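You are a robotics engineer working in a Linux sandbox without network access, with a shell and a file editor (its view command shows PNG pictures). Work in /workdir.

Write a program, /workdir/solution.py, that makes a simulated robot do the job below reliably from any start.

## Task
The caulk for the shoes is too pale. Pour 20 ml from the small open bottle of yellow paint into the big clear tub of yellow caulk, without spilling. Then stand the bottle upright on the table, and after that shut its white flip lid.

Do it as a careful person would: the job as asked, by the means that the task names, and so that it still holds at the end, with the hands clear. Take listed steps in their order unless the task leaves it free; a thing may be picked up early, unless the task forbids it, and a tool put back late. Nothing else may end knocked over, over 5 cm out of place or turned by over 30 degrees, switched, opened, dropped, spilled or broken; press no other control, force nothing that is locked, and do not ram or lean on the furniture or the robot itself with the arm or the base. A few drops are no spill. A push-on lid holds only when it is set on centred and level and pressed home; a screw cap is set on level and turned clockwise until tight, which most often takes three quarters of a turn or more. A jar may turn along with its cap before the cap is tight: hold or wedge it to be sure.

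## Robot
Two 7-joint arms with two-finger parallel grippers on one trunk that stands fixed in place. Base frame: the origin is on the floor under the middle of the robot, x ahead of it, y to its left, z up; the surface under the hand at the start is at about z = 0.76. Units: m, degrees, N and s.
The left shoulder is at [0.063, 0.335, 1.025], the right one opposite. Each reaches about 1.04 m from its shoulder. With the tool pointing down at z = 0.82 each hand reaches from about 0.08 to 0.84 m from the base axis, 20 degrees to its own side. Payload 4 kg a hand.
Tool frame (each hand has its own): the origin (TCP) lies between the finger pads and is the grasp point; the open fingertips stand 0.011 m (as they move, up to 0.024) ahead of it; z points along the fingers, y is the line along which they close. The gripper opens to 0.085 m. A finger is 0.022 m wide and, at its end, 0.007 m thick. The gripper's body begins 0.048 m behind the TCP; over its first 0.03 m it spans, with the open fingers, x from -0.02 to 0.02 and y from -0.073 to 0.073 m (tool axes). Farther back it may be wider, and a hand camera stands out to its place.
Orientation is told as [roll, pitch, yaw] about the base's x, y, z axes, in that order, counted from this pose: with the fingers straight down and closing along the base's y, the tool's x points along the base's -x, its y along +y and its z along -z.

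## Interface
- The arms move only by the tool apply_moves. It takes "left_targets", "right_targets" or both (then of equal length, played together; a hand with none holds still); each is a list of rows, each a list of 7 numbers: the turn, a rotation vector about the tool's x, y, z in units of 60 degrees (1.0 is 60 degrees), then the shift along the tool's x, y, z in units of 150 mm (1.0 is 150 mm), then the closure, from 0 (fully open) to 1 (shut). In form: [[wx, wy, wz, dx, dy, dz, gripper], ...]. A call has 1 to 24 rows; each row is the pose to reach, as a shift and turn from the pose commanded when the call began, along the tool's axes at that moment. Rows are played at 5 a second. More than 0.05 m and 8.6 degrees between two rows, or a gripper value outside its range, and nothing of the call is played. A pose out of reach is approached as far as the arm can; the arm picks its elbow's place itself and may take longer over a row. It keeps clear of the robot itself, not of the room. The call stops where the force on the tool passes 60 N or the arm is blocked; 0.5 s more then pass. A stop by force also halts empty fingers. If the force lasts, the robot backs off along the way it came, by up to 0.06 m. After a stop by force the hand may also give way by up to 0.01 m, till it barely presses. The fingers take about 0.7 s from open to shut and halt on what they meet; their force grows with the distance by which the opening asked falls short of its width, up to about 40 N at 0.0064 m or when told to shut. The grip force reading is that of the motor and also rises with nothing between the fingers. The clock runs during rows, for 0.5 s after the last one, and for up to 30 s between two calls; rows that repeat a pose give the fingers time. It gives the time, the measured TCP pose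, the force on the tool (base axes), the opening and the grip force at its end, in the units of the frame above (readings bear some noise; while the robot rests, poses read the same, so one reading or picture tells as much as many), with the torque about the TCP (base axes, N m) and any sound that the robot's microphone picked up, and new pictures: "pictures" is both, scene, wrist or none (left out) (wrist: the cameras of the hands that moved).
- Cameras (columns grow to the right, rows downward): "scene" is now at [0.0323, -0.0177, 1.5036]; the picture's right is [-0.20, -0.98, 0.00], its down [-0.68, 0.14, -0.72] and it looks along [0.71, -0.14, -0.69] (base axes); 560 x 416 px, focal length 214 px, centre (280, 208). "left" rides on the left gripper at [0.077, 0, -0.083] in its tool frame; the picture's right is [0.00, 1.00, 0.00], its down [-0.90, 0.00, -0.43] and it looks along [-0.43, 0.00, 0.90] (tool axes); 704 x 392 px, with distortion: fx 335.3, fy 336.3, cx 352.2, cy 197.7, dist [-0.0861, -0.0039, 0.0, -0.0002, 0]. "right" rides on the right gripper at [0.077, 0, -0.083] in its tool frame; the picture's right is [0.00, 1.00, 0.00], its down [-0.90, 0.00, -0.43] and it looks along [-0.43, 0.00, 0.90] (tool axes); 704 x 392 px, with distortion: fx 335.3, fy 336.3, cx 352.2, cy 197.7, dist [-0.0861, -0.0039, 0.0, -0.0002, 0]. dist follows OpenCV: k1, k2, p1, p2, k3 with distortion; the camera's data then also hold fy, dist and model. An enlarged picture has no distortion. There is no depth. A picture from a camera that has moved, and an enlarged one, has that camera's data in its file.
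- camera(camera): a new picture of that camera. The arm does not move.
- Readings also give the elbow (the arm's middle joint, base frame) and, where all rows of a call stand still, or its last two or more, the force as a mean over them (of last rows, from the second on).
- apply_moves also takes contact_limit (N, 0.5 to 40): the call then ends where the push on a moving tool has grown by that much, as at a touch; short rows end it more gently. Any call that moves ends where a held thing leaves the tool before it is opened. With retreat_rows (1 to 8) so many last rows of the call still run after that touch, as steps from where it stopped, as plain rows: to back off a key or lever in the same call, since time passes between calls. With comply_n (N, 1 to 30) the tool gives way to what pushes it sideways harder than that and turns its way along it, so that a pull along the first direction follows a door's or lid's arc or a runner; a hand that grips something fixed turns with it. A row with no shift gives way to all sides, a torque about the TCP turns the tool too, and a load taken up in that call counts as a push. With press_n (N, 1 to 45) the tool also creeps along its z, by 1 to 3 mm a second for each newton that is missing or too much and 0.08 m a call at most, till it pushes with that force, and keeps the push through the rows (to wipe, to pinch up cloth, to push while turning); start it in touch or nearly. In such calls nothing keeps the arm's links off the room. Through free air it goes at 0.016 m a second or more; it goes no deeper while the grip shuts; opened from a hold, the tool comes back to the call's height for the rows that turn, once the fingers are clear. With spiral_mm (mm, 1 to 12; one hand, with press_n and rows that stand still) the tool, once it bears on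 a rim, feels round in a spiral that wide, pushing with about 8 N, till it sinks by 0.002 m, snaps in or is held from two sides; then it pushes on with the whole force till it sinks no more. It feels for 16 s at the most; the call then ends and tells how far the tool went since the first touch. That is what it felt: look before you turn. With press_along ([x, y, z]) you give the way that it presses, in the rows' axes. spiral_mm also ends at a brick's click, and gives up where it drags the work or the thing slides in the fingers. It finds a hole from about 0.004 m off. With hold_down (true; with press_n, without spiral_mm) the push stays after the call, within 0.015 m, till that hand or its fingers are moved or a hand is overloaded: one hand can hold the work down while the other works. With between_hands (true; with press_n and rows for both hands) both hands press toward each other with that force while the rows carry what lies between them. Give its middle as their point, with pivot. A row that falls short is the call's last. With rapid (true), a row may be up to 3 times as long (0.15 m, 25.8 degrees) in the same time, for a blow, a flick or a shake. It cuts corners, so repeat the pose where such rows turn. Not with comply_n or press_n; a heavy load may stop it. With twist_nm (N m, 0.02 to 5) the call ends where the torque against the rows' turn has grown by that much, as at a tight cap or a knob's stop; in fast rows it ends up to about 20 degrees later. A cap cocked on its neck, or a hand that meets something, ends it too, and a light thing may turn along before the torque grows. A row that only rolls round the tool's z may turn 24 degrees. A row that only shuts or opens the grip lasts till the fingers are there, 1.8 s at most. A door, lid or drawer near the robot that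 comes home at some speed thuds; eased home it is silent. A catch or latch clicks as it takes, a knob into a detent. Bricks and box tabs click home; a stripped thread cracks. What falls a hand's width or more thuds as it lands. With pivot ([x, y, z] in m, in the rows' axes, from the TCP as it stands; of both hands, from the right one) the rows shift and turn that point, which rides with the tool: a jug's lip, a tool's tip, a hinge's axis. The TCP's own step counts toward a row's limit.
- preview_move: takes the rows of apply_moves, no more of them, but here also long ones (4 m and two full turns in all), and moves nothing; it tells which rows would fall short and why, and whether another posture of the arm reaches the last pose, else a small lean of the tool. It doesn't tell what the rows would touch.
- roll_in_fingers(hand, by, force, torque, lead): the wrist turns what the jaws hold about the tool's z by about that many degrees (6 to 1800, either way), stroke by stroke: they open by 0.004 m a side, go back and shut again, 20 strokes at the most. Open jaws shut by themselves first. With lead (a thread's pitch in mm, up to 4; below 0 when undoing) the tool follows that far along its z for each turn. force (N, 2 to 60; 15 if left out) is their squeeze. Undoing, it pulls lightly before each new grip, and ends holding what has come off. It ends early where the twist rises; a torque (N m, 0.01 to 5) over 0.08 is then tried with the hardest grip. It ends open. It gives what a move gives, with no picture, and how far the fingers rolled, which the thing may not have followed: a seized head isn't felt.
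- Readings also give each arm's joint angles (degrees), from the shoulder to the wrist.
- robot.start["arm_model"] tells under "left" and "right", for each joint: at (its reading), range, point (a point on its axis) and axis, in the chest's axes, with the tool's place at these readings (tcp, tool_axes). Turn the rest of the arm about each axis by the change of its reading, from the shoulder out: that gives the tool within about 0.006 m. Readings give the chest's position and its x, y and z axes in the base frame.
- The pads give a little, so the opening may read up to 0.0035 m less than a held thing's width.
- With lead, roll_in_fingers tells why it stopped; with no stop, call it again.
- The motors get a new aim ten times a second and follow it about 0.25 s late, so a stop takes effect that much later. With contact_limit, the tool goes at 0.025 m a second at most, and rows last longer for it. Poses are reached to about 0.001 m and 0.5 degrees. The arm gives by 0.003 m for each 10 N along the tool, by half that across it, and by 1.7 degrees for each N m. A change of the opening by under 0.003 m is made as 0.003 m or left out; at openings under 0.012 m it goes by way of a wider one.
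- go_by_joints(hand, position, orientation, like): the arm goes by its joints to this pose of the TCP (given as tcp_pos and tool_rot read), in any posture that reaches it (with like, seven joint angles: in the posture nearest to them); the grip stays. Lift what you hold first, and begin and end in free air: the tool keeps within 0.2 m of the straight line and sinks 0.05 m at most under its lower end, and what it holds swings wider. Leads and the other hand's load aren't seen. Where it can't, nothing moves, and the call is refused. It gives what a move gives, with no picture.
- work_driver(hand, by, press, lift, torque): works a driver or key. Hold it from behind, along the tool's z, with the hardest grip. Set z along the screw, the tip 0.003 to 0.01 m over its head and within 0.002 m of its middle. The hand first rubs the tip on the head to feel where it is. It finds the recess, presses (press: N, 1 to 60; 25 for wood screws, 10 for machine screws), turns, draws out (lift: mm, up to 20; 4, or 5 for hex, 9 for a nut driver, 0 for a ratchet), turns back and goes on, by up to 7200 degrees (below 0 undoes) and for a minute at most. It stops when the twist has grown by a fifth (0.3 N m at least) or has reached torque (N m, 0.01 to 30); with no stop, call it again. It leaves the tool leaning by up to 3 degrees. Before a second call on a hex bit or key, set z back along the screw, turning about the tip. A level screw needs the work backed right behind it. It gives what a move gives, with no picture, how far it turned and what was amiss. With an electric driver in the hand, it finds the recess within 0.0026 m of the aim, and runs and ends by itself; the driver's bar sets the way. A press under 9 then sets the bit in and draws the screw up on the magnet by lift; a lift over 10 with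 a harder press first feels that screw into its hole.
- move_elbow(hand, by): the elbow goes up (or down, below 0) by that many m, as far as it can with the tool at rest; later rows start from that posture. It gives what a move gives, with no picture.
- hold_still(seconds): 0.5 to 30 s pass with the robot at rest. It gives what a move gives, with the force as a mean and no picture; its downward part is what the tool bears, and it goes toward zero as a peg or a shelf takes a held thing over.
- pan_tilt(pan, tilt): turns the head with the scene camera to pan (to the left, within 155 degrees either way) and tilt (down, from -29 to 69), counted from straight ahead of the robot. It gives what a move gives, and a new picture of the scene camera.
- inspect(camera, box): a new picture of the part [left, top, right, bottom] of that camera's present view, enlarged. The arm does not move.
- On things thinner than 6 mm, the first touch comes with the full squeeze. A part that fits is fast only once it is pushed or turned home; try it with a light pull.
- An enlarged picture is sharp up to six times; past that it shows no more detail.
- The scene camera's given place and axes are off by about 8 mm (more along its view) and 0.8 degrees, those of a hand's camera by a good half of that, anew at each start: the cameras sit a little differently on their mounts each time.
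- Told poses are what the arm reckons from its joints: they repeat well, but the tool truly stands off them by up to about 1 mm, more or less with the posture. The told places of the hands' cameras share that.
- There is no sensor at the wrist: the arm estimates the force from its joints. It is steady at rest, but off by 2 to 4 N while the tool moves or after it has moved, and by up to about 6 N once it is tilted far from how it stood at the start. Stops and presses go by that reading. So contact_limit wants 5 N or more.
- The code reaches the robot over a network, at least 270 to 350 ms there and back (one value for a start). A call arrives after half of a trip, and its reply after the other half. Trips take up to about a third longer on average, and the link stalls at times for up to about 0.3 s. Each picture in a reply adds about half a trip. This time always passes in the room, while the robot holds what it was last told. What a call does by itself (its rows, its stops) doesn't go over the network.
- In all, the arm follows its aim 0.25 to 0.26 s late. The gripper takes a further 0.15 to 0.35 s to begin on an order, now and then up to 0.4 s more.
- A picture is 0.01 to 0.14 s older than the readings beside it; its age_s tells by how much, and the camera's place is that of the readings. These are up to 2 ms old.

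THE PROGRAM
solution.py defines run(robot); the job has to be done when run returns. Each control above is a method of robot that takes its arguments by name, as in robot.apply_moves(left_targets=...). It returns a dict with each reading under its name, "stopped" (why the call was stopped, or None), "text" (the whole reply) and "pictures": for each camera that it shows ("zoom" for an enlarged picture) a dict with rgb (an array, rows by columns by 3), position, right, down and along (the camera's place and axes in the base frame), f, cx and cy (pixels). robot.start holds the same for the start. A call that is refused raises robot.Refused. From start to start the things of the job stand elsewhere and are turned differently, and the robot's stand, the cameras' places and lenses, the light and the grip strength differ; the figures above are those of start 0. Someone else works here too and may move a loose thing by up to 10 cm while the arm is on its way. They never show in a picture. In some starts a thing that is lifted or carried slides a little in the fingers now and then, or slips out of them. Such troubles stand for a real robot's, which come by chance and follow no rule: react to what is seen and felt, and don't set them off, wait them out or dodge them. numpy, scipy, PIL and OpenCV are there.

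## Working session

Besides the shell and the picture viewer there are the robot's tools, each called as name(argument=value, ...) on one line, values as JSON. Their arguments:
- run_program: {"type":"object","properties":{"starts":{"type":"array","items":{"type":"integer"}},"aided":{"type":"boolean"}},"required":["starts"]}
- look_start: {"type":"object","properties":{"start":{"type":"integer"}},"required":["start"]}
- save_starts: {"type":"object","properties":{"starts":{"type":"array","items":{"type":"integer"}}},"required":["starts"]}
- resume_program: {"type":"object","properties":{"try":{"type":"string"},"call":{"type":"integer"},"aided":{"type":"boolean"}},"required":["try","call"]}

Start 0 reads:
time_s: 0.0
left_tcp_pos: [0.3312, 0.1782, 1.216]
left_tool_rot: [-0.1, -0.1, -0.1]
left_force: [0.0, 0.0, 0.0]
left_wrist_torque: [0.0, 0.0, 0.0]
left_gripper_width: 0.0852
left_gripper_force: 0.0
left_joint angles: [28.2, 0.9, -0.8, 74.4, 0.0, 104.6, 151.1]
left_elbow: [0.0677, 0.3319, 1.446]
right_tcp_pos: [0.4141, -0.1998, 1.1069]
right_tool_rot: [0.0, 0.0, 0.0]
right_force: [0.0, 0.0, 0.0]
right_wrist_torque: [0.0, 0.0, 0.0]
right_gripper_width: 0.0852
right_gripper_force: 0.1
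right_joint angles: [-25.9, 17.4, -62.5, 84.3, 15.3, 87.6, 143.9]
right_elbow: [0.1639, -0.3899, 1.4281]
chest position: [0.0001, 0.0, 1.0248]
chest axes: [[1.0, -0.0002, 0.0], [0.0002, 1.0, 0.0], [0.0, 0.0, 1.0]]
head pan, tilt: [-11.4, 43.6]
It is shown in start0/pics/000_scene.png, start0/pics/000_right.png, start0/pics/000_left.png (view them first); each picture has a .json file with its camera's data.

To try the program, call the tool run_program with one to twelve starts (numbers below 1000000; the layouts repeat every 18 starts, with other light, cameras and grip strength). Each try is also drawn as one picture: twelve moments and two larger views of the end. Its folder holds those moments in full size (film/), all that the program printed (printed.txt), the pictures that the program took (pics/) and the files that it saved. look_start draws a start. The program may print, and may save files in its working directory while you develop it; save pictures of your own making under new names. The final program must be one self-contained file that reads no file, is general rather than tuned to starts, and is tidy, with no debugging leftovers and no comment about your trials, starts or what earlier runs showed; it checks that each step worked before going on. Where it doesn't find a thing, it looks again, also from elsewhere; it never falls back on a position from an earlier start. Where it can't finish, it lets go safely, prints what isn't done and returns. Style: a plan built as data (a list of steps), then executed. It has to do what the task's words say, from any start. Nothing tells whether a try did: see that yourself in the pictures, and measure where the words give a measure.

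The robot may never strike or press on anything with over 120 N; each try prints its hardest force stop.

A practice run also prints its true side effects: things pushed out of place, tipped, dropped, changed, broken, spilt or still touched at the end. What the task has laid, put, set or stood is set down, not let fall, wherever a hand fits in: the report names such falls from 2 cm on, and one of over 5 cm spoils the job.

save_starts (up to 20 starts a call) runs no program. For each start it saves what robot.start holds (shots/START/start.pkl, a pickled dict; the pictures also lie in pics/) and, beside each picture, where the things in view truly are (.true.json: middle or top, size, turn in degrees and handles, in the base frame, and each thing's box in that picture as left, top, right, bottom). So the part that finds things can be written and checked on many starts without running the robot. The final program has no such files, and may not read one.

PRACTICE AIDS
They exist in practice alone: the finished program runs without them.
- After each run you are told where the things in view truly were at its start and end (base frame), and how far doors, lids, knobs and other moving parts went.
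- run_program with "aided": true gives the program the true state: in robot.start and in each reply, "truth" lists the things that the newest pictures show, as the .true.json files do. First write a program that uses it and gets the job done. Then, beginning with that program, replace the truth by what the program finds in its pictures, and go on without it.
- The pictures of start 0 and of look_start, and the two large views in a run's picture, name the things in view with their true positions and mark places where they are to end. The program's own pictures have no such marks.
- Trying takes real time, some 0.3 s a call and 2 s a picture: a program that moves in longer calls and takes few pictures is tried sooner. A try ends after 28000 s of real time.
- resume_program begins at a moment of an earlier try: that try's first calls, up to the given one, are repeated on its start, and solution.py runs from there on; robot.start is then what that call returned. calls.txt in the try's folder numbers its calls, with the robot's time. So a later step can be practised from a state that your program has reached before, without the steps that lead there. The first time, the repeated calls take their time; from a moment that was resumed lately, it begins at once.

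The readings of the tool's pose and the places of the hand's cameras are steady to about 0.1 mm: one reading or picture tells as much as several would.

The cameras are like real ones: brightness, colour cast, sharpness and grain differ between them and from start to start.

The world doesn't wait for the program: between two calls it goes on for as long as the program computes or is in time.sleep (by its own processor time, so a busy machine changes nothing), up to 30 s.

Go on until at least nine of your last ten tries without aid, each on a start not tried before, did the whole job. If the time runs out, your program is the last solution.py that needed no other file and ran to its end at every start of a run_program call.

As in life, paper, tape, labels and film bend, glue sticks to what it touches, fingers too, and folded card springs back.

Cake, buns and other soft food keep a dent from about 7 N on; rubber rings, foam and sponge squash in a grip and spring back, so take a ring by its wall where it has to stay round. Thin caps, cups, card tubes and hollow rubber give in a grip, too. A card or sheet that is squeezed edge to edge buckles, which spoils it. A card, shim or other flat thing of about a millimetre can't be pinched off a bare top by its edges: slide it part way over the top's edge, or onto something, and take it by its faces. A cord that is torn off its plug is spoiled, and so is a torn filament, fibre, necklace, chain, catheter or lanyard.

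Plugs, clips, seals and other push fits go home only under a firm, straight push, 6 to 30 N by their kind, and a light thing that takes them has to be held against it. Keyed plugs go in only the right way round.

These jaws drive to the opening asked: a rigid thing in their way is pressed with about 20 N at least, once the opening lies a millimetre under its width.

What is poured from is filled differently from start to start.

```bash
cd /workdir; ls -laR . | head -50; cat start0/pics/*.json; nproc; free -g; python3 -c "import cv2, scipy, numpy, sys; print(cv2.__version__, scipy.__version__, numpy.__version__, sys.version)"
```

```text
.:
total 16
drwxr-xr-x  4 agent agent 4096 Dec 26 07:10 .
drwxr-xr-x 22 root  root  4096 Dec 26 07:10 ..
drwxr-xr-x  2 agent agent 4096 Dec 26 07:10 pics
drwxr-xr-x  3 agent agent 4096 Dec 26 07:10 start0

./pics:
total 8
drwxr-xr-x 2 agent agent 4096 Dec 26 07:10 .
drwxr-xr-x 4 agent agent 4096 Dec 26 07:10 ..

./start0:
total 12
drwxr-xr-x 3 agent agent 4096 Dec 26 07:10 .
drwxr-xr-x 4 agent agent 4096 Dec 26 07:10 ..
drwxr-xr-x 2 agent agent 4096 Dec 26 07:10 pics

./start0/pics:
total 988
drwxr-xr-x 2 agent agent   4096 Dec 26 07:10 .
drwxr-xr-x 3 agent agent   4096 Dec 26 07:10 ..
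-rw-r--r-- 1 agent agent    272 Jan  1  1970 000_left.json
-rw-r--r-- 1 agent agent 373941 Jan  1  1970 000_left.png
-rw-r--r-- 1 agent agent    275 Jan  1  1970 000_right.json
-rw-r--r-- 1 agent agent 305900 Jan  1  1970 000_right.png
-rw-r--r-- 1 agent agent    199 Jan  1  1970 000_scene.json
-rw-r--r-- 1 agent agent 305662 Jan  1  1970 000_scene.png
{"position": [0.2544, 0.1786, 1.2984], "right": [0.0022, 1.0, -0.0018], "down": [0.902, -0.0012, 0.4317], "along": [0.4317, -0.0026, -0.902], "f": 335.3, "cx": 352.2, "cy": 197.7, "fy": 336.3, "dist": [-0.0861, -0.0039, 0.0, -0.0002, 0], "model": "radial", "age_s": 0.047}{"position": [0.3365, -0.2001, 1.1898], "right": [0.0007, 1.0, -0.0003], "down": [0.9024, -0.0005, 0.4309], "along": [0.4309, -0.0006, -0.9024], "f": 335.3, "cx": 352.2, "cy": 197.7, "fy": 336.3, "dist": [-0.0861, -0.0039, 0.0, -0.0002, 0], "model": "radial", "age_s": 0.024}{"position": [0.0323, -0.0177, 1.5036], "right": [-0.1974, -0.9803, 0.0], "down": [-0.6759, 0.1361, -0.7243], "along": [0.7101, -0.143, -0.6895], "f": 213.9, "cx": 280.0, "cy": 208.0, "age_s": 0.038}2
               total        used        free      shared  buff/cache   available
Mem:               3           0           3           0           0           3
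Swap:              0           0           0
4.12.0 1.16.1 2.3.5 3.13.15 (main, Aug  5 2026, 12:25:43) [GCC 15.3.0]
```

View /workdir/start0/pics/000_scene.png

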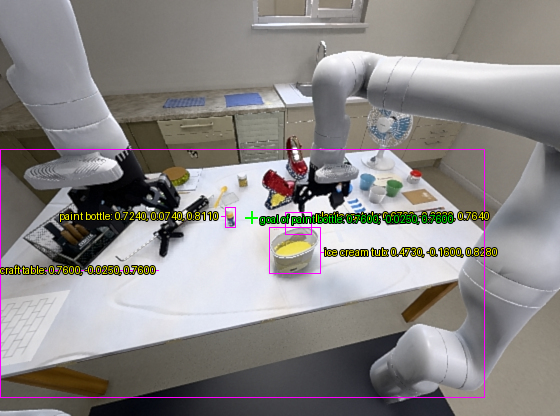

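View /workdir/start0/pics/000_right.png

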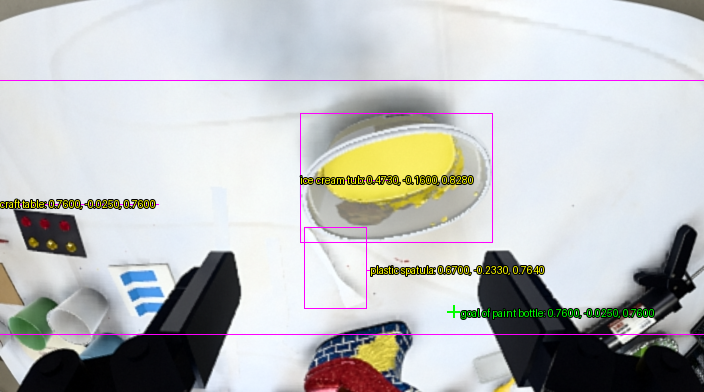

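View /workdir/start0/pics/000_left.png

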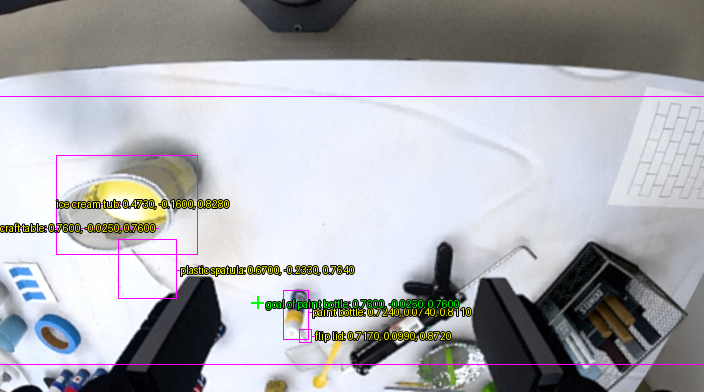

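save_starts(starts=[0,1,2,3,4,5,6,7,8,9,10,11,12,13,14,15,16,17])

```text
shots/0: start.pkl, pics/000_scene.true.json, pics/000_right.true.json, pics/000_left.true.json
shots/1: start.pkl, pics/000_scene.true.json, pics/000_right.true.json, pics/000_left.true.json
shots/2: start.pkl, pics/000_scene.true.json, pics/000_right.true.json, pics/000_left.true.json
shots/3: start.pkl, pics/000_scene.true.json, pics/000_right.true.json, pics/000_left.true.json
shots/4: start.pkl, pics/000_scene.true.json, pics/000_right.true.json, pics/000_left.true.json
shots/5: start.pkl, pics/000_scene.true.json, pics/000_right.true.json, pics/000_left.true.json
shots/6: start.pkl, pics/000_scene.true.json, pics/000_right.true.json, pics/000_left.true.json
shots/7: start.pkl, pics/000_scene.true.json, pics/000_right.true.json, pics/000_left.true.json
shots/8: start.pkl, pics/000_scene.true.json, pics/000_right.true.json, pics/000_left.true.json
shots/9: start.pkl, pics/000_scene.true.json, pics/000_right.true.json, pics/000_left.true.json
shots/10: start.pkl, pics/000_scene.true.json, pics/000_right.true.json, pics/000_left.true.json
shots/11: start.pkl, pics/000_scene.true.json, pics/000_right.true.json, pics/000_left.true.json
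shots/12: start.pkl, pics/000_scene.true.json, pics/000_right.true.json, pics/000_left.true.json
shots/13: start.pkl, pics/000_scene.true.json, pics/000_right.true.json, pics/000_left.true.json
shots/14: start.pkl, pics/000_scene.true.json, pics/000_right.true.json, pics/000_left.true.json
shots/15: start.pkl, pics/000_scene.true.json, pics/000_right.true.json, pics/000_left.true.json
shots/16: start.pkl, pics/000_scene.true.json, pics/000_right.true.json, pics/000_left.true.json
shots/17: start.pkl, pics/000_scene.true.json, pics/000_right.true.json, pics/000_left.true.json
```

look_start(start=1)

```text
time_s: 0.0
left_tcp_pos: [0.3618, 0.1026, 1.1698]
left_tool_rot: [0.0, -0.1, 0.1]
left_force: [0.0, 0.0, 0.0]
left_wrist_torque: [0.0, 0.0, 0.0]
left_gripper_width: 0.0853
left_gripper_force: 0.0
left_joint angles: [24.6, 9.7, -15.5, 73.5, 2.7, 97.1, 140.4]
left_elbow: [0.125, 0.306, 1.4401]
right_tcp_pos: [0.3835, -0.2537, 1.1434]
right_tool_rot: [0.0, 0.0, 0.0]
right_force: [0.0, 0.0, 0.0]
right_wrist_torque: [0.0, 0.0, 0.0]
right_gripper_width: 0.0853
right_gripper_force: 0.0
right_joint angles: [-42.9, 8.0, -64.3, 84.7, 7.2, 91.8, 159.0]
right_elbow: [0.0919, -0.372, 1.4421]
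chest position: [-0.0, -0.0001, 1.0247]
chest axes: [[1.0, 0.0, 0.0], [0.0, 1.0, 0.0], [0.0, 0.0, 1.0]]
head pan, tilt: [-25.8, 47.5]
pictures: runs/002_start1/pics/000_scene.png, runs/002_start1/pics/000_right.png, runs/002_start1/pics/000_left.png
```

```bash
cd /workdir; cat shots/0/pics/*.true.json; echo; python3 -c "
import pickle
d=pickle.load(open('shots/0/start.pkl','rb'))
for k,v in d.items():
    if k=='pictures':
        for c,p in v.items(): print(c,{kk:(vv if kk!='rgb' else vv.shape) for kk,vv in p.items()})
    else: print(k, repr(v))
"; ls shots/0/pics
```

```text
{"time_s": 0.0, "things": [{"name": "paint bottle", "centre": [0.724, 0.074, 0.811], "size": [0.033, 0.033, 0.102], "yaw": 16.0, "tilt": 0, "foot_top_z": [0.76, 0.862], "box": [283, 290, 308, 339]}, {"name": "ice cream tub", "centre": [0.473, -0.16, 0.828], "size": [0.189, 0.116, 0.136], "yaw": 104.0, "tilt": 0, "foot_top_z": [0.76, 0.896], "box": [56, 155, 197, 254]}, {"name": "craft table", "top": [0.76, -0.025, 0.76], "size": [2.01, 0.92], "yaw": -90.0, "box": [-28, 96, 749, 364]}, {"name": "flip lid", "centre": [0.717, 0.099, 0.872], "handles": [[0.714, 0.108, 0.884]], "moves": "turns", "axis": [-0.96, -0.28, 0.0], "pivot": [0.72, 0.088, 0.862], "now": 128.0, "shut_open": [0.0, 150.0], "box": [299, 329, 311, 342]}, {"name": "plastic spatula", "centre": [0.67, -0.233, 0.764], "size": [0.168, 0.038, 0.008], "yaw": 27.0, "tilt": 1, "foot_top_z": [0.76, 0.769], "box": [118, 239, 176, 298]}]}{"time_s": 0.0, "things": [{"name": "paint bottle", "centre": [0.724, 0.074, 0.811], "size": [0.033, 0.033, 0.102], "yaw": 16.0, "tilt": 0, "foot_top_z": [0.76, 0.862]}, {"name": "ice cream tub", "centre": [0.473, -0.16, 0.828], "size": [0.189, 0.116, 0.136], "yaw": 104.0, "tilt": 0, "foot_top_z": [0.76, 0.896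], "box": [300, 113, 492, 242]}, {"name": "craft table", "top": [0.76, -0.025, 0.76], "size": [2.01, 0.92], "yaw": -90.0, "box": [-7, 80, 710, 334]}, {"name": "flip lid", "centre": [0.717, 0.099, 0.872], "handles": [[0.714, 0.108, 0.884]], "moves": "turns", "axis": [-0.96, -0.28, 0.0], "pivot": [0.72, 0.088, 0.862], "now": 128.0, "shut_open": [0.0, 150.0]}, {"name": "plastic spatula", "centre": [0.67, -0.233, 0.764], "size": [0.168, 0.038, 0.008], "yaw": 27.0, "tilt": 1, "foot_top_z": [0.76, 0.769], "box": [304, 227, 366, 308]}]}{"time_s": 0.0, "things": [{"name": "paint bottle", "centre": [0.724, 0.074, 0.811], "size": [0.033, 0.033, 0.102], "yaw": 16.0, "tilt": 0, "foot_top_z": [0.76, 0.862], "box": [225, 207, 235, 227]}, {"name": "ice cream tub", "centre": [0.473, -0.16, 0.828], "size": [0.189, 0.116, 0.136], "yaw": 104.0, "tilt": 0, "foot_top_z": [0.76, 0.896], "box": [269, 227, 320, 273]}, {"name": "craft table", "top": [0.76, -0.025, 0.76], "size": [2.01, 0.92], "yaw": -90.0, "box": [0, 149, 484, 397]}, {"name": "flip lid", "centre": [0.717, 0.099, 0.872], "handles": [[0.714, 0.108, 0.884]], "moves": "turns", "axis": [-0.96, -0.28, 0.0], "pivot": [0.72, 0.088, 0.862], "now": 128.0, "shut_open": [0.0, 150.0]}, {"name": "plastic spatula", "centre": [0.67, -0.233, 0.764], "size": [0.168, 0.038, 0.008], "yaw": 27.0, "tilt": 1, "foot_top_z": [0.76, 0.769], "box": [285, 212, 311, 234]}]}
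stopped None
text 'time_s: 0.0\nleft_tcp_pos: [0.3312, 0.1782, 1.216]\nleft_tool_rot: [-0.1, -0.1, -0.1]\nleft_force: [0.0, 0.0, 0.0]\nleft_wrist_torque: [0.0, 0.0, 0.0]\nleft_gripper_width: 0.0852\nleft_gripper_force: 0.0\nleft_joint angles: [28.2, 0.9, -0.8, 74.4, 0.0, 104.6, 151.1]\nleft_elbow: [0.0677, 0.3319, 1.446]\nright_tcp_pos: [0.4141, -0.1998, 1.1069]\nright_tool_rot: [0.0, 0.0, 0.0]\nright_force: [0.0, 0.0, 0.0]\nright_wrist_torque: [0.0, 0.0, 0.0]\nright_gripper_width: 0.0852\nright_gripper_force: 0.1\nright_joint angles: [-25.9, 17.4, -62.5, 84.3, 15.3, 87.6, 143.9]\nright_elbow: [0.1639, -0.3899, 1.4281]\nchest position: [0.0001, 0.0, 1.0248]\nchest axes: [[1.0, -0.0002, 0.0], [0.0002, 1.0, 0.0], [0.0, 0.0, 1.0]]\nhead pan, tilt: [-11.4, 43.6]'
time_s 0.0
left_tcp_pos [0.3312, 0.1782, 1.216]
left_tool_rot [-0.1, -0.1, -0.1]
left_force [0.0, 0.0, 0.0]
left_wrist_torque [0.0, 0.0, 0.0]
left_gripper_width 0.0852
left_gripper_force 0.0
left_joint angles [28.2, 0.9, -0.8, 74.4, 0.0, 104.6, 151.1]
left_elbow [0.0677, 0.3319, 1.446]
right_tcp_pos [0.4141, -0.1998, 1.1069]
right_tool_rot [0.0, 0.0, 0.0]
right_force [0.0, 0.0, 0.0]
right_wrist_torque [0.0, 0.0, 0.0]
right_gripper_width 0.0852
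right_gripper_force 0.1
right_joint angles [-25.9, 17.4, -62.5, 84.3, 15.3, 87.6, 143.9]
right_elbow [0.1639, -0.3899, 1.4281]
chest position [0.0001, 0.0, 1.0248]
chest axes [[1.0, -0.0002, 0.0], [0.0002, 1.0, 0.0], [0.0, 0.0, 1.0]]
head pan, tilt [-11.4, 43.6]
scene {'position': array([ 0.0323, -0.0177,  1.5036]), 'right': array([-0.1974, -0.9803,  0.    ]), 'down': array([-0.6759,  0.1361, -0.7243]), 'along': array([ 0.7101, -0.143 , -0.6895]), 'f': 213.9, 'cx': 280.0, 'cy': 208.0, 'age_s': 0.038, 'rgb': (416, 560, 3)}
right {'position': array([ 0.3365, -0.2001,  1.1898]), 'right': array([ 7.e-04,  1.e+00, -3.e-04]), 'down': array([ 9.024e-01, -5.000e-04,  4.309e-01]), 'along': array([ 4.309e-01, -6.000e-04, -9.024e-01]), 'f': 335.3, 'cx': 352.2, 'cy': 197.7, 'fy': 336.3, 'dist': array([-0.0861, -0.0039,  0.    , -0.0002,  0.    ]), 'model': 'radial', 'age_s': 0.024, 'rgb': (392, 704, 3)}
left {'position': array([0.2544, 0.1786, 1.2984]), 'right': array([ 0.0022,  1.    , -0.0018]), 'down': array([ 0.902 , -0.0012,  0.4317]), 'along': array([ 0.4317, -0.0026, -0.902 ]), 'f': 335.3, 'cx': 352.2, 'cy': 197.7, 'fy': 336.3, 'dist': array([-0.0861, -0.0039,  0.    , -0.0002,  0.    ]), 'model': 'radial', 'age_s': 0.047, 'rgb': (392, 704, 3)}
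arm_model {'left': {'at': [28.17, 0.88, -0.77, 74.4, -0.03, 104.64, 151.12], 'range': [[-175.0, 175.0], [-126.0, 126.0], [-175.0, 175.0], [2.0, 145.0], [-175.0, 175.0], [-117.0, 117.0], [-175.0, 175.0]], 'point': [[0.06, 0.33, -0.1284], [0.0625, 0.3347, 0.0], [0.0684, 0.3388, 0.2104], [0.0682, 0.3317, 0.4207], [0.2415, 0.2286, 0.4737], [0.3311, 0.1789, 0.5006], [0.3312, 0.1785, 0.3331]], 'axis': [[0.0, 0.0, -1.0], [0.4722, 0.8815, 0.0], [0.0136, -0.0073, 0.9999], [0.4839, 0.8751, -0.0002], [0.8464, -0.468, 0.2541], [0.484, 0.8751, -0.0007], [0.0009, -0.0013, -1.0]], 'slides': [False, False, False, False, False, False, False], 'tcp': [0.3313, 0.1783, 0.1911], 'tool_axes': [[-1.0, 0.0012, -0.0009], [0.0012, 1.0, -0.0013], [0.0009, -0.0013, -1.0]]}, 'right': {'at': [-25.91, 17.35, -62.48, 84.3, 15.34, 87.57, 143.88], 'range': [[-175.0, 175.0], [-126.0, 126.0], [-175.0, 175.0], [2.0, 145.0], [-175.0, 175.0], [-117.0, 117.0], [-175.0, 175.0]], 'point': [[0.06, -0.33, -0.1284], [0.0577, -0.3348, 0.0], [0.1113, -0.368, 0.2008], [0.1642, -0.3904, 0.4033], [0.3288, -0.2626, 0.3962], [0.4142, -0.2001, 0.3917], [0.4141, -0.1999, 0.2242]], 'axis': [[0.0, 0.0, 1.0], [0.437, 0.8995, 0.0], [-0.2683, 0.1303, -0.9545], [-0.5595, 0.7855, 0.2645], [-0.807, -0.5891, 0.0423], [-0.5896, 0.8077, 0.0003], [0.0001, -0.0003, 1.0]], 'slides': [False, False, False, False, False, False, False], 'tcp': [0.4141, -0.1998, 0.0822], 'tool_axes': [[-1.0, -0.0001, 0.0001], [-0.0001, 1.0, 0.0003], [-0.0001, 0.0003, -1.0]]}}
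000_left.json
000_left.png
000_left.true.json
000_right.json
000_right.png
000_right.true.json
000_scene.json
000_scene.png
000_scene.true.json
```

View /workdir/runs/002_start1/pics/000_scene.png

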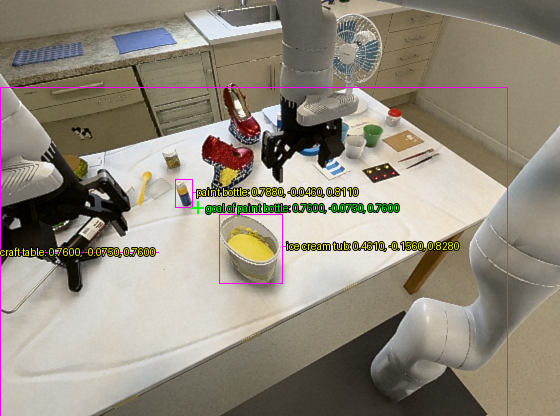

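```bash
cd /workdir; cat > tab.py <<'E'
import json,pickle,sys
for s in range(18):
    t={}
    for c in ['scene','left','right']:
        for th in json.load(open(f'shots/{s}/pics/000_{c}.true.json'))['things']:
            t.setdefault(th['name'],th)
            if 'box' in th: t[th['name']].setdefault('seen',[]).append(c[0])
    d=pickle.load(open(f'shots/{s}/start.pkl','rb'))
    b=t.get('paint bottle');u=t.get('ice cream tub');l=t.get('flip lid');sp=t.get('plastic spatula');tb=t['craft table']
    print(s,'B',b['centre'],b['size'],b['yaw'],b.get('seen'),'L',l['now'],l['axis'],'T',u['centre'],u['size'],u['yaw'],'S',sp and sp['centre'],'tab',tb['top'],tb['yaw'], [k for k in t if k not in('paint bottle','ice cream tub','flip lid','plastic spatula','craft table')])
    print('    ',d['left_tcp_pos'],d['right_tcp_pos'],d['head pan, tilt'],d['pictures']['scene']['f'],d['pictures']['scene']['position'],d['pictures']['left']['f'],d['pictures']['left']['rgb'].shape,d['chest position'])
E
python3 tab.py
python3 -c "
from PIL import Image
import pickle
W=Image.new('RGB',(560*3,416*3))
for k in range(2):
  for i in range(9):
    d=pickle.load(open(f'shots/{k*9+i}/start.pkl','rb'))
    W.paste(Image.fromarray(d['pictures']['scene']['rgb']),(560*(i%3),416*(i//3)))
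  W.save(f'pics/m{k}.png')
"
```

```text
0 B [0.724, 0.074, 0.811] [0.033, 0.033, 0.102] 16.0 ['s', 'l'] L 128.0 [-0.96, -0.28, 0.0] T [0.473, -0.16, 0.828] [0.189, 0.116, 0.136] 104.0 S [0.67, -0.233, 0.764] tab [0.76, -0.025, 0.76] -90.0 []
     [0.3312, 0.1782, 1.216] [0.4141, -0.1998, 1.1069] [-11.4, 43.6] 213.9 [ 0.0323 -0.0177  1.5036] 335.3 (392, 704, 3) [0.0001, 0.0, 1.0248]
1 B [0.788, -0.046, 0.811] [0.033, 0.033, 0.102] 114.0 ['s', 'l', 'r'] L 128.0 [0.41, -0.91, 0.0] T [0.461, -0.156, 0.828] [0.189, 0.116, 0.136] 22.0 S None tab [0.76, -0.075, 0.76] -90.0 []
     [0.3618, 0.1026, 1.1698] [0.3835, -0.2537, 1.1434] [-25.8, 47.5] 287.4 [ 0.0218 -0.0376  1.4977] 335.3 (392, 704, 3) [-0.0, -0.0001, 1.0247]
2 B [0.813, -0.089, 0.811] [0.033, 0.033, 0.102] 132.0 ['s', 'l', 'r'] L 128.0 [0.67, -0.74, 0.0] T [0.454, -0.108, 0.828] [0.189, 0.116, 0.136] -139.0 S None tab [0.71, -0.075, 0.76] -90.0 []
     [0.3714, 0.0594, 1.1611] [0.3108, -0.2121, 1.2136] [-22.4, 50.5] 284.2 [ 0.021  -0.0317  1.4932] 335.3 (392, 704, 3) [0.0001, -0.0, 1.0247]
3 B [0.744, 0.016, 0.811] [0.033, 0.033, 0.102] 69.0 ['s', 'l', 'r'] L 128.0 [-0.36, -0.93, 0.0] T [0.575, -0.001, 0.828] [0.189, 0.116, 0.136] 172.0 S None tab [0.71, -0.025, 0.76] -90.0 []
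     [0.3556, 0.1227, 1.1944] [0.3599, -0.1086, 1.1743] [-2.2, 41.3] 234.4 [ 0.0359 -0.0036  1.5073] 335.3 (392, 704, 3) [0.0001, -0.0001, 1.0249]Traceback (most recent call last):
  File "/workdir/tab.py", line 10, in <module>
    print(s,'B',b['centre'],b['size'],b['yaw'],b.get('seen'),'L',l['now'],l['axis'],'T',u['centre'],u['size'],u['yaw'],'S',sp and sp['centre'],'tab',tb['top'],tb['yaw'], [k for k in t if k not in('paint bottle','ice cream tub','flip lid','plastic spatula','craft table')])
                                                                 ~^^^^^^^
TypeError: 'NoneType' object is not subscriptable
```

View /workdir/pics/m0.png

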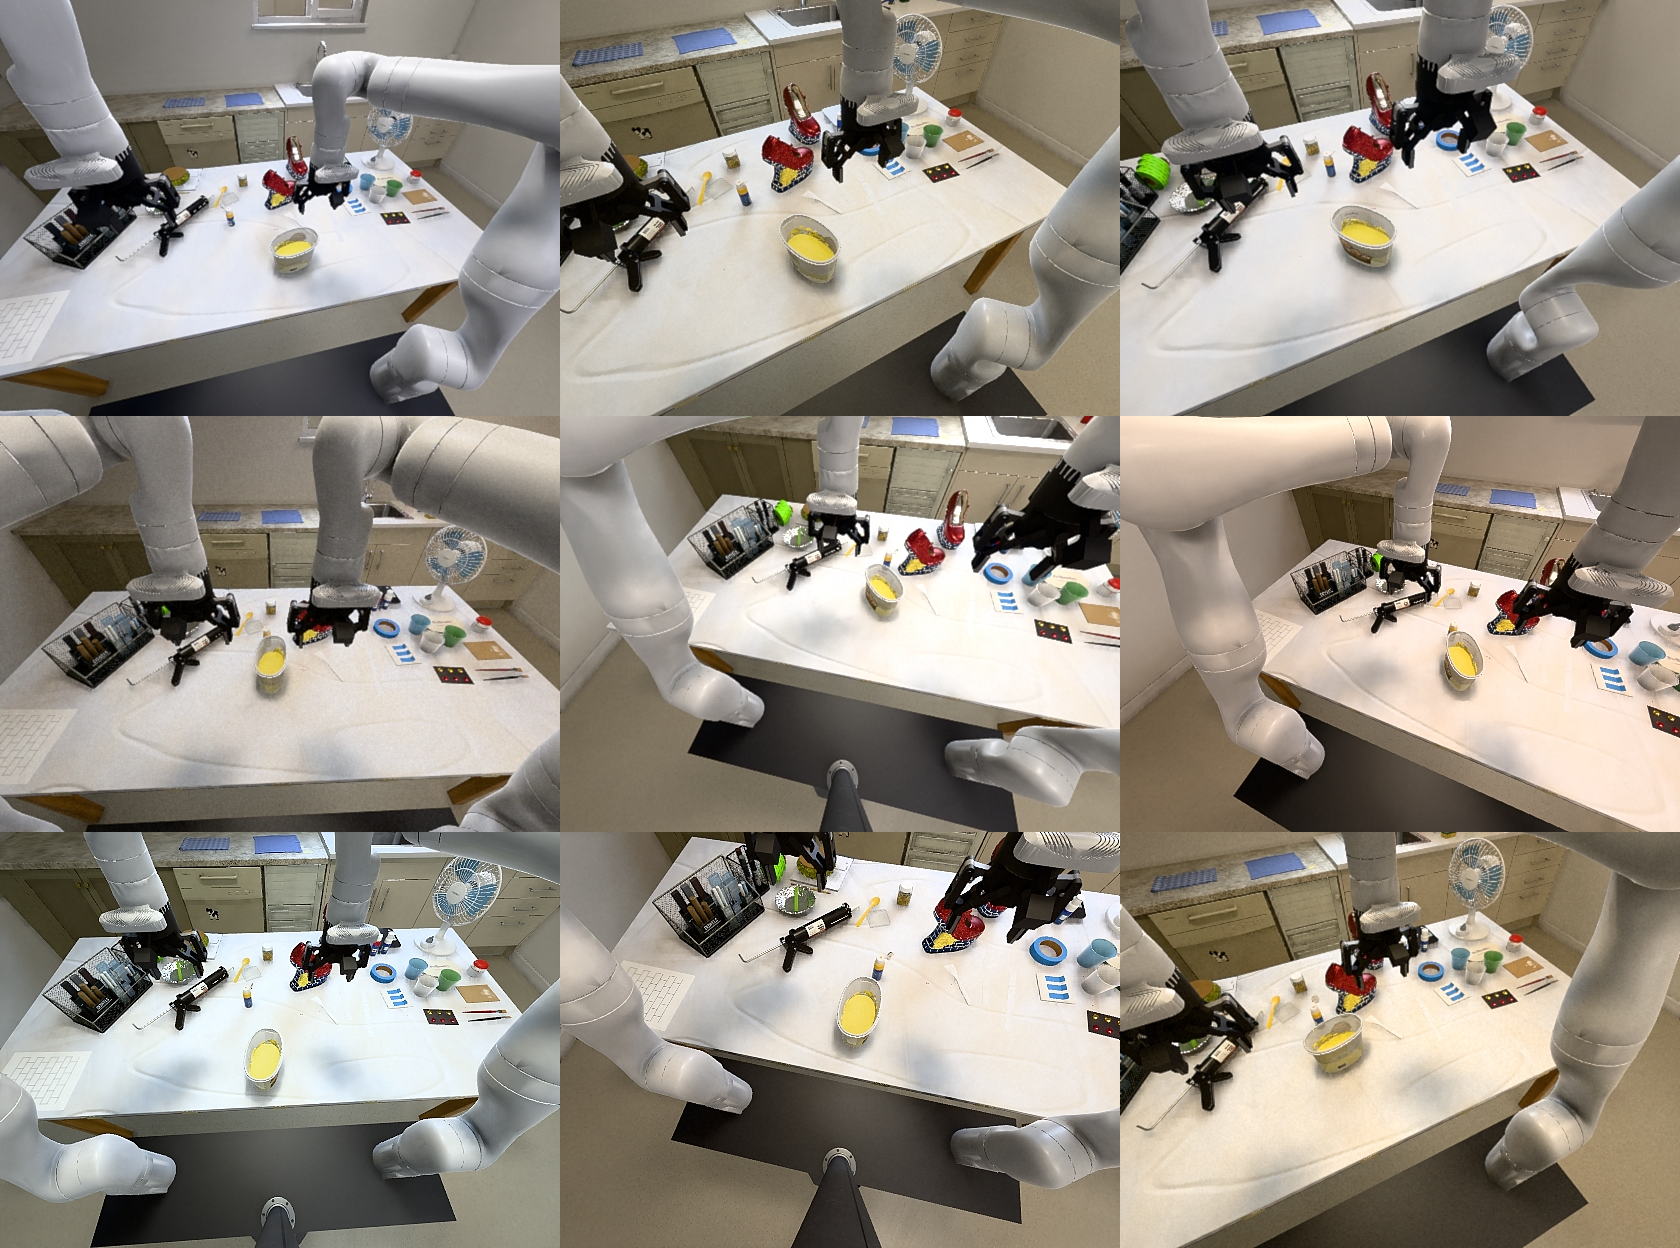

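View /workdir/pics/m1.png

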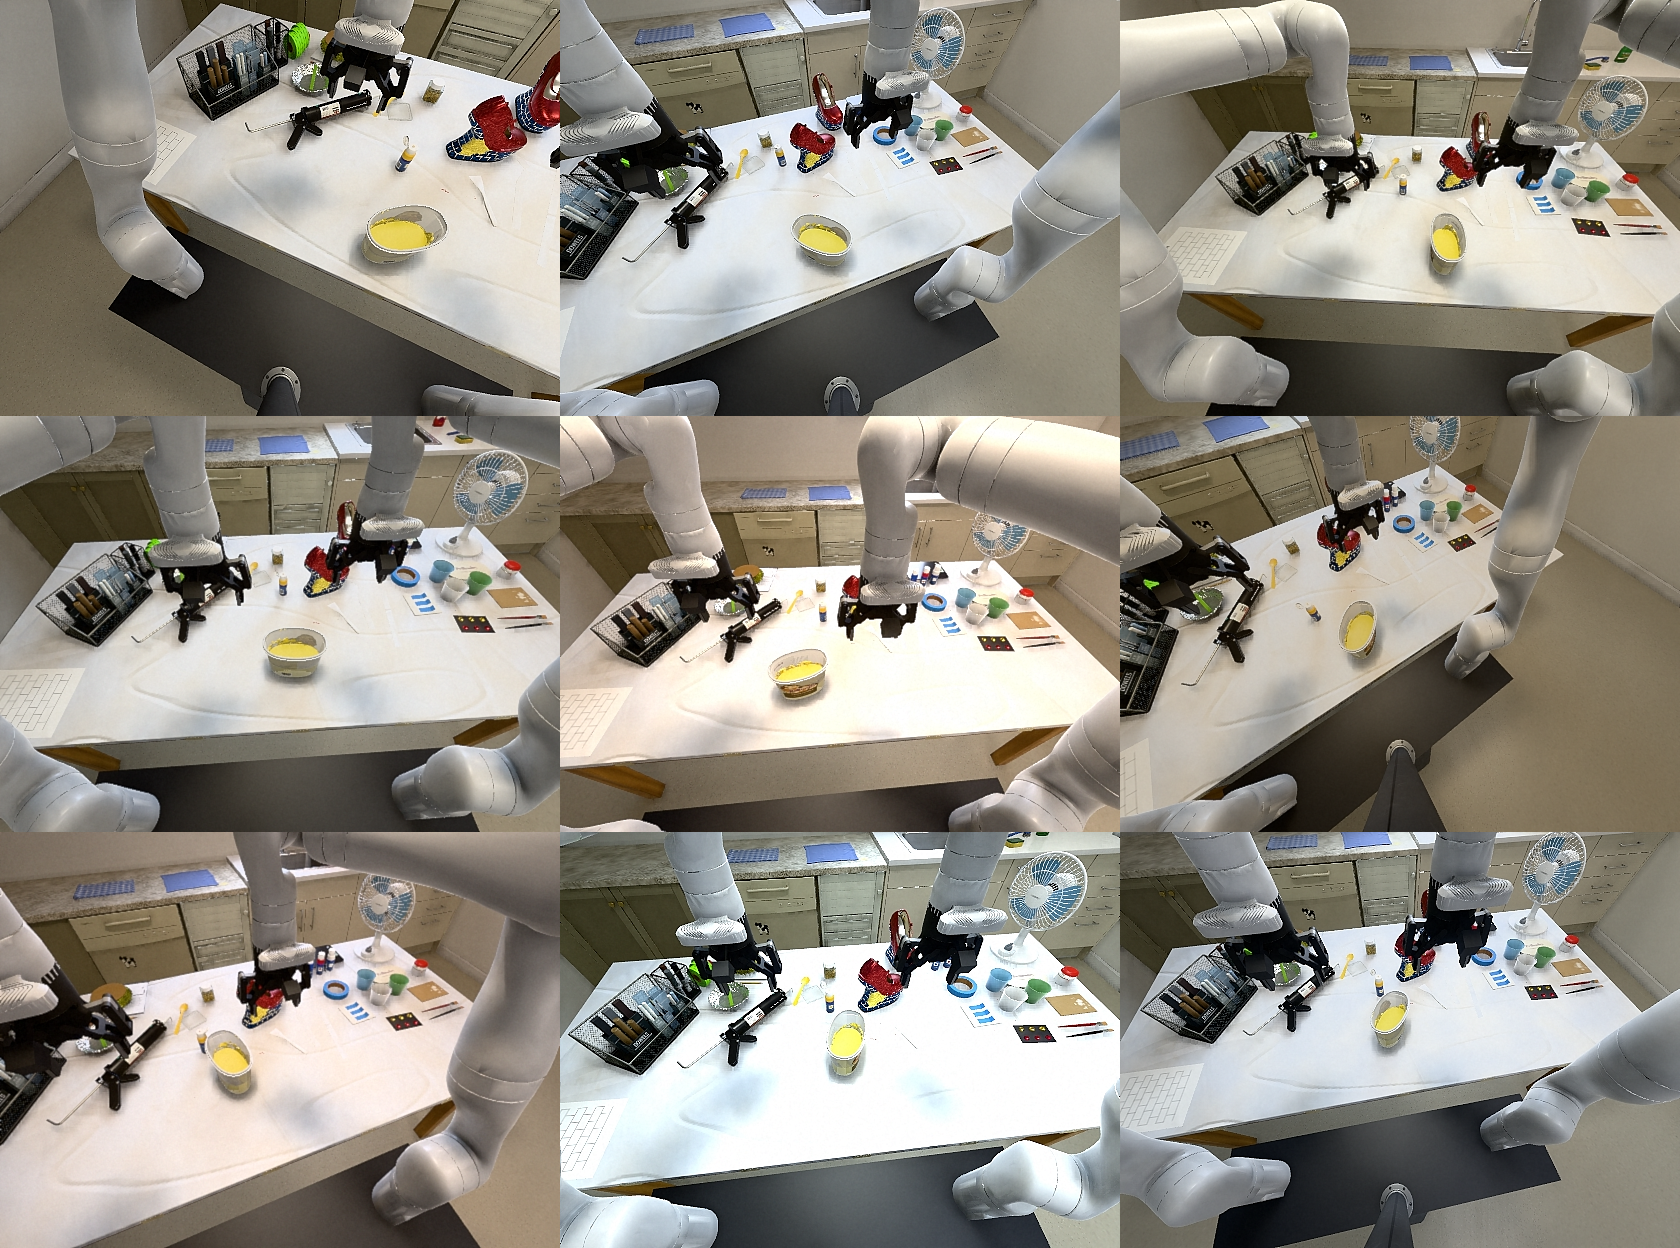

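```bash
cd /workdir; cat > tab.py <<'E'
import json,pickle,sys,math
for s in range(18):
    t={}
    for c in ['scene','left','right']:
        for th in json.load(open(f'shots/{s}/pics/000_{c}.true.json'))['things']:
            t.setdefault(th['name'],th)
            if 'box' in th: t[th['name']].setdefault('seen',[]).append(c[0])
    d=pickle.load(open(f'shots/{s}/start.pkl','rb'))
    b=t.get('paint bottle');u=t.get('ice cream tub');l=t.get('flip lid');sp=t.get('plastic spatula');tb=t['craft table']
    print(s,'B',b['centre'][:2],b['yaw'],b.get('seen'),'L',l and l['now'],'T',u['centre'][:2],u['yaw'],'d %.3f'%math.dist(b['centre'][:2],u['centre'][:2]),'S',sp and sp['centre'],'tab',tb['top'],tb['yaw'],b['size'],u['size'], [k for k in t if k not in('paint bottle','ice cream tub','flip lid','plastic spatula','craft table')])
    print('    ',d['left_tcp_pos'],d['right_tcp_pos'],d['head pan, tilt'],d['pictures']['scene']['f'],d['pictures']['left']['f'])
E
python3 tab.py
```

```text
0 B [0.724, 0.074] 16.0 ['s', 'l'] L 128.0 T [0.473, -0.16] 104.0 d 0.343 S [0.67, -0.233, 0.764] tab [0.76, -0.025, 0.76] -90.0 [0.033, 0.033, 0.102] [0.189, 0.116, 0.136] []
     [0.3312, 0.1782, 1.216] [0.4141, -0.1998, 1.1069] [-11.4, 43.6] 213.9 335.3
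1 B [0.788, -0.046] 114.0 ['s', 'l', 'r'] L 128.0 T [0.461, -0.156] 22.0 d 0.345 S None tab [0.76, -0.075, 0.76] -90.0 [0.033, 0.033, 0.102] [0.189, 0.116, 0.136] []
     [0.3618, 0.1026, 1.1698] [0.3835, -0.2537, 1.1434] [-25.8, 47.5] 287.4 335.3
2 B [0.813, -0.089] 132.0 ['s', 'l', 'r'] L 128.0 T [0.454, -0.108] -139.0 d 0.360 S None tab [0.71, -0.075, 0.76] -90.0 [0.033, 0.033, 0.102] [0.189, 0.116, 0.136] []
     [0.3714, 0.0594, 1.1611] [0.3108, -0.2121, 1.2136] [-22.4, 50.5] 284.2 335.3
3 B [0.744, 0.016] 69.0 ['s', 'l', 'r'] L 128.0 T [0.575, -0.001] 172.0 d 0.170 S None tab [0.71, -0.025, 0.76] -90.0 [0.033, 0.033, 0.102] [0.189, 0.116, 0.136] []
     [0.3556, 0.1227, 1.1944] [0.3599, -0.1086, 1.1743] [-2.2, 41.3] 234.4 335.3
4 B [0.761, -0.04] 155.0 ['s', 'l', 'r'] L None T [0.559, -0.031] -144.0 d 0.202 S None tab [0.71, -0.025, 0.76] -90.0 [0.033, 0.033, 0.102] [0.189, 0.116, 0.136] ['gun trigger', 'caulking gun']
     [0.446, 0.1118, 1.1068] [0.3197, -0.1975, 1.2228] [11.4, 59.5] 212.1 335.3
5 B [0.64, 0.039] 84.0 ['s', 'l', 'r'] L 128.0 T [0.49, -0.019] -154.0 d 0.161 S None tab [0.71, -0.025, 0.76] -90.0 [0.033, 0.033, 0.102] [0.189, 0.116, 0.136] ['gun trigger']
     [0.4302, 0.1644, 1.1319] [0.3543, -0.1262, 1.1908] [21.6, 47.8] 221.4 335.3
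6 B [0.663, 0.087] 170.0 ['s', 'l', 'r'] L 128.0 T [0.353, 0.021] -12.0 d 0.317 S [0.62, -0.233, 0.764] tab [0.71, -0.025, 0.76] -90.0 [0.033, 0.033, 0.102] [0.189, 0.116, 0.136] ['shoe strap']
     [0.4163, 0.1953, 1.1496] [0.4332, -0.1548, 1.1074] [-2.6, 57.5] 228.6 335.3
7 B [0.54, -0.005] -177.0 ['s', 'l', 'r'] L 128.0 T [0.345, 0.027] -3.0 d 0.198 S None tab [0.66, -0.075, 0.76] -90.0 [0.033, 0.033, 0.102] [0.189, 0.116, 0.136] ['gun trigger', 'release tab', 'caulking gun', 'plunger rod']
     [0.4227, 0.181, 1.1584] [0.3481, -0.1435, 1.18] [12.0, 67.9] 248.4 335.3
8 B [0.729, -0.025] -125.0 ['s', 'l', 'r'] L 128.0 T [0.56, -0.055] 104.0 d 0.172 S [0.62, -0.233, 0.764] tab [0.71, -0.025, 0.76] -90.0 [0.033, 0.033, 0.102] [0.189, 0.116, 0.136] []
     [0.352, 0.1336, 1.1604] [0.4246, -0.1775, 1.1483] [-24.3, 51.3] 264.1 335.3
9 B [0.627, -0.084] -6.0 ['s', 'l', 'r'] L 128.0 T [0.361, -0.121] 126.0 d 0.269 S None tab [0.71, -0.125, 0.76] -90.0 [0.033, 0.033, 0.102] [0.189, 0.116, 0.136] ['gun trigger', 'caulking gun', 'release tab', 'plunger rod']
     [0.4526, 0.0825, 1.1072] [0.3805, -0.2586, 1.1732] [25.8, 61.6] 283.9 335.3
10 B [0.767, -0.042] 55.0 ['s', 'l', 'r'] L 128.0 T [0.322, -0.081] 46.0 d 0.447 S [0.57, -0.233, 0.764] tab [0.66, -0.025, 0.76] -90.0 [0.033, 0.033, 0.102] [0.189, 0.116, 0.136] ['shoe strap']
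     [0.3522, 0.1324, 1.1692] [0.3866, -0.2487, 1.1319] [-20.3, 56.5] 226.2 335.3
11 B [0.763, 0.01] 39.0 ['s', 'l'] L 128.0 T [0.449, -0.146] -180.0 d 0.351 S None tab [0.76, -0.075, 0.76] -90.0 [0.033, 0.033, 0.102] [0.189, 0.116, 0.136] ['gun trigger']
     [0.4378, 0.1417, 1.1072] [0.4066, -0.2148, 1.1635] [3.1, 49.5] 231.2 335.3
12 B [0.765, -0.063] 11.0 ['s', 'l', 'r'] L 128.0 T [0.432, -0.073] 85.0 d 0.333 S [0.62, -0.283, 0.764] tab [0.71, -0.075, 0.76] -90.0 [0.033, 0.033, 0.102] [0.189, 0.116, 0.136] []
     [0.3631, 0.0969, 1.1539] [0.4165, -0.1947, 1.1441] [-3.8, 51.1] 257.9 335.3
13 B [0.8, -0.006] 101.0 ['s', 'l', 'r'] L 128.0 T [0.474, 0.075] -75.0 d 0.336 S None tab [0.76, -0.025, 0.76] -90.0 [0.033, 0.033, 0.102] [0.189, 0.116, 0.136] []
     [0.4192, 0.1892, 1.1601] [0.3592, -0.1095, 1.1437] [-5.0, 45.4] 238.9 335.3
14 B [0.514, 0.009] 0.0 ['s', 'l', 'r'] L 128.0 T [0.328, -0.094] -43.0 d 0.213 S [0.57, -0.283, 0.764] tab [0.66, -0.075, 0.76] -90.0 [0.033, 0.033, 0.102] [0.189, 0.116, 0.136] ['shoe strap', 'caulked platform shoe']
     [0.3592, 0.1129, 1.1773] [0.4173, -0.1925, 1.1069] [-34.2, 62.1] 211.2 335.3
15 B [0.685, 0.011] 141.0 ['s', 'l', 'r'] L 128.0 T [0.544, -0.055] 13.0 d 0.156 S [0.62, -0.283, 0.764] tab [0.71, -0.075, 0.76] -90.0 [0.033, 0.033, 0.102] [0.189, 0.116, 0.136] ['shoe strap']
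     [0.3441, 0.153, 1.1929] [0.4296, -0.1639, 1.1272] [-20.3, 48.4] 266.1 335.3
16 B [0.711, -0.036] -49.0 ['s', 'l', 'r'] L 128.0 T [0.49, -0.071] -18.0 d 0.224 S [0.57, -0.283, 0.764] tab [0.66, -0.075, 0.76] -90.0 [0.033, 0.033, 0.102] [0.189, 0.116, 0.136] ['gun trigger', 'caulking gun', 'shoe strap', 'plunger rod', 'release tab']
     [0.439, 0.1369, 1.1342] [0.4031, -0.2204, 1.1457] [-6.3, 52.2] 252.1 335.3
17 B [0.677, -0.058] -42.0 ['s', 'l', 'r'] L 128.0 T [0.476, -0.075] 148.0 d 0.202 S None tab [0.71, -0.075, 0.76] -90.0 [0.033, 0.033, 0.102] [0.189, 0.116, 0.136] []
     [0.3577, 0.1164, 1.17] [0.3388, -0.1641, 1.183] [-10.3, 59.2] 217.1 335.3
```

```bash
cd /workdir; cat > base.py <<'E'
import math
import numpy as np
import cv2
from scipy.spatial.transform import Rotation as Rot

R0 = np.diag([-1.0, 1.0, -1.0])
UP = np.array([0.0, 0.0, 1.0])

def unit(v):
    v = np.asarray(v, float)
    return v / np.linalg.norm(v)

def rot(axis, deg):
    return Rot.from_rotvec(unit(axis) * math.radians(deg)).as_matrix()

def rpy_to_R(rpy):
    return Rot.from_euler('xyz', rpy, degrees=True).as_matrix() @ R0

def R_to_rpy(R):
    return Rot.from_matrix(R @ R0).as_euler('xyz', degrees=True).tolist()

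def heading(deg):
    return np.array([math.cos(math.radians(deg)), math.sin(math.radians(deg)), 0.0])

def aim(az, dip):
    """fingers point along azimuth az, dip degrees under level; camera above (dip<90)"""
    z = heading(az) * math.cos(math.radians(dip)) - UP * math.sin(math.radians(dip))
    y = heading(az - 90)
    return np.column_stack([np.cross(y, z), y, z])

def aim_low(az, dip):
    """camera below / behind"""
    return aim(az, dip) @ rot(UP, 180)

class Bot:
    def __init__(s, robot):
        s.r = robot
        s.last = robot.start
        s.grip = {h: 0.0 if robot.start[h + '_gripper_width'] > 0.08 else 1.0 for h in ('left', 'right')}
    def pose(s, h):
        return np.array(s.last[h + '_tcp_pos']), rpy_to_R(s.last[h + '_tool_rot'])
    def rows(s, h, poses, grip=None):
        p0, Ra = s.pose(h)
        g = s.grip[h] if grip is None else grip
        return [[*(np.degrees(Rot.from_matrix(Ra.T @ R).as_rotvec()) / 60).tolist(), *(Ra.T @ (p - p0) / 0.15).tolist(), g] for p, R in poses]
    def line(s, a, b, step=0.04, turn=7.5):
        rv = Rot.from_matrix(b[1] @ a[1].T).as_rotvec()
        n = max(1, math.ceil(np.linalg.norm(b[0] - a[0]) / step), math.ceil(np.degrees(np.linalg.norm(rv)) / turn))
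        return [(a[0] + (b[0] - a[0]) * k / n, Rot.from_rotvec(rv * k / n).as_matrix() @ a[1]) for k in range(1, n + 1)]
    def play(s, h, poses, grip=None, **kw):
        if grip is not None: s.grip[h] = grip
        for i in range(0, len(poses), 24):
            s.last = s.r.apply_moves(**{h + '_targets': s.rows(h, poses[i:i + 24])}, **kw)
            if s.last['stopped']:
                print('STOPPED', s.last['stopped'])
                break
        return s.last
    def move(s, h, p, R=None, step=0.04, turn=7.5, **kw):
        a = s.pose(h)
        R = a[1] if R is None else R
        r = s.play(h, s.line(a, (np.array(p, float), R), step, turn), **kw)
        q, Q = s.pose(h)
        print('move', h, np.round(p, 3), 'err %.4f %.1f' % (np.linalg.norm(q - p), np.degrees(Rot.from_matrix(Q.T @ R).magnitude())), r[h + '_joint angles'], 'F', r[h + '_force'], 't', r['time_s'])
        return r
    def joints(s, h, p, R, like=None):
        kw = {} if like is None else {'like': list(like)}
        s.last = s.r.go_by_joints(hand=h, position=list(map(float, p)), orientation=R_to_rpy(R), **kw)
        print('joints', h, s.last[h + '_joint angles'], s.last['stopped'])
        return s.last
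    def squeeze(s, h, g, **kw):
        return s.play(h, [s.pose(h)], grip=g, **kw)

def project(pic, P):
    d = np.atleast_2d(P) - pic['position']
    z = d @ pic['along']
    x, y = d @ pic['right'] / z, d @ pic['down'] / z
    if 'dist' in pic:
        k1, k2, p1, p2, k3 = pic['dist']
        r2 = x * x + y * y
        g = 1 + k1 * r2 + k2 * r2 ** 2 + k3 * r2 ** 3
        x, y = x * g + 2 * p1 * x * y + p2 * (r2 + 2 * x * x), y * g + p1 * (r2 + 2 * y * y) + 2 * p2 * x * y
    return np.column_stack([pic['cx'] + pic['f'] * x, pic['cy'] + pic.get('fy', pic['f']) * y])

def truth(reply, name):
    t = reply['truth']
    t = t['things'] if isinstance(t, dict) else t
    for th in t:
        if th['name'] == name: return th
E
cat > e1.py <<'E'
def run(robot):
    import os, sys
    print(os.getcwd(), os.listdir('.'), os.path.exists('/workdir/base.py'))
    b = Bot(robot)
    print(robot.start['truth'])
    B = np.array(truth(robot.start, 'paint bottle')['centre'])
    R = aim_low(0, 90)
    print(R)
    r = b.move('left', B + [-0.06, 0, 0.10], R, pictures='wrist')
    print(r['text']); print(r['truth'])
    c = project(r['pictures']['left'], B + [0, 0, 0.02])[0]
    z = robot.inspect(camera='left', box=[int(c[0] - 100), int(c[1] - 100), int(c[0] + 100), int(c[1] + 100)])
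    print(z['text'], {k: (v if k != 'rgb' else v.shape) for k, v in z['pictures']['zoom'].items()})
    b.move('left', B + [-0.10, 0.05, 0.2], R)
    for az, dip in [(-90, 60), (-30, 20), (-10, 10)]:
        R = aim(az, dip)
        p = B + [0, 0, 0.02] - R[:, 2] * 0.12
        if az == -90:
            b.move('left', p + [0, 0, 0.1], aim(-170, 90))
        r = b.move('left', p, R, pictures='both')
        c = project(r['pictures']['left'], B + [0, 0, 0.02])[0]
        z = robot.inspect(camera='left', box=[int(c[0] - 130), int(max(0, c[1] - 130)), int(c[0] + 130), int(min(392, c[1] + 130))])
E
cat base.py e1.py > solution.py
```

```text
(no output)
```

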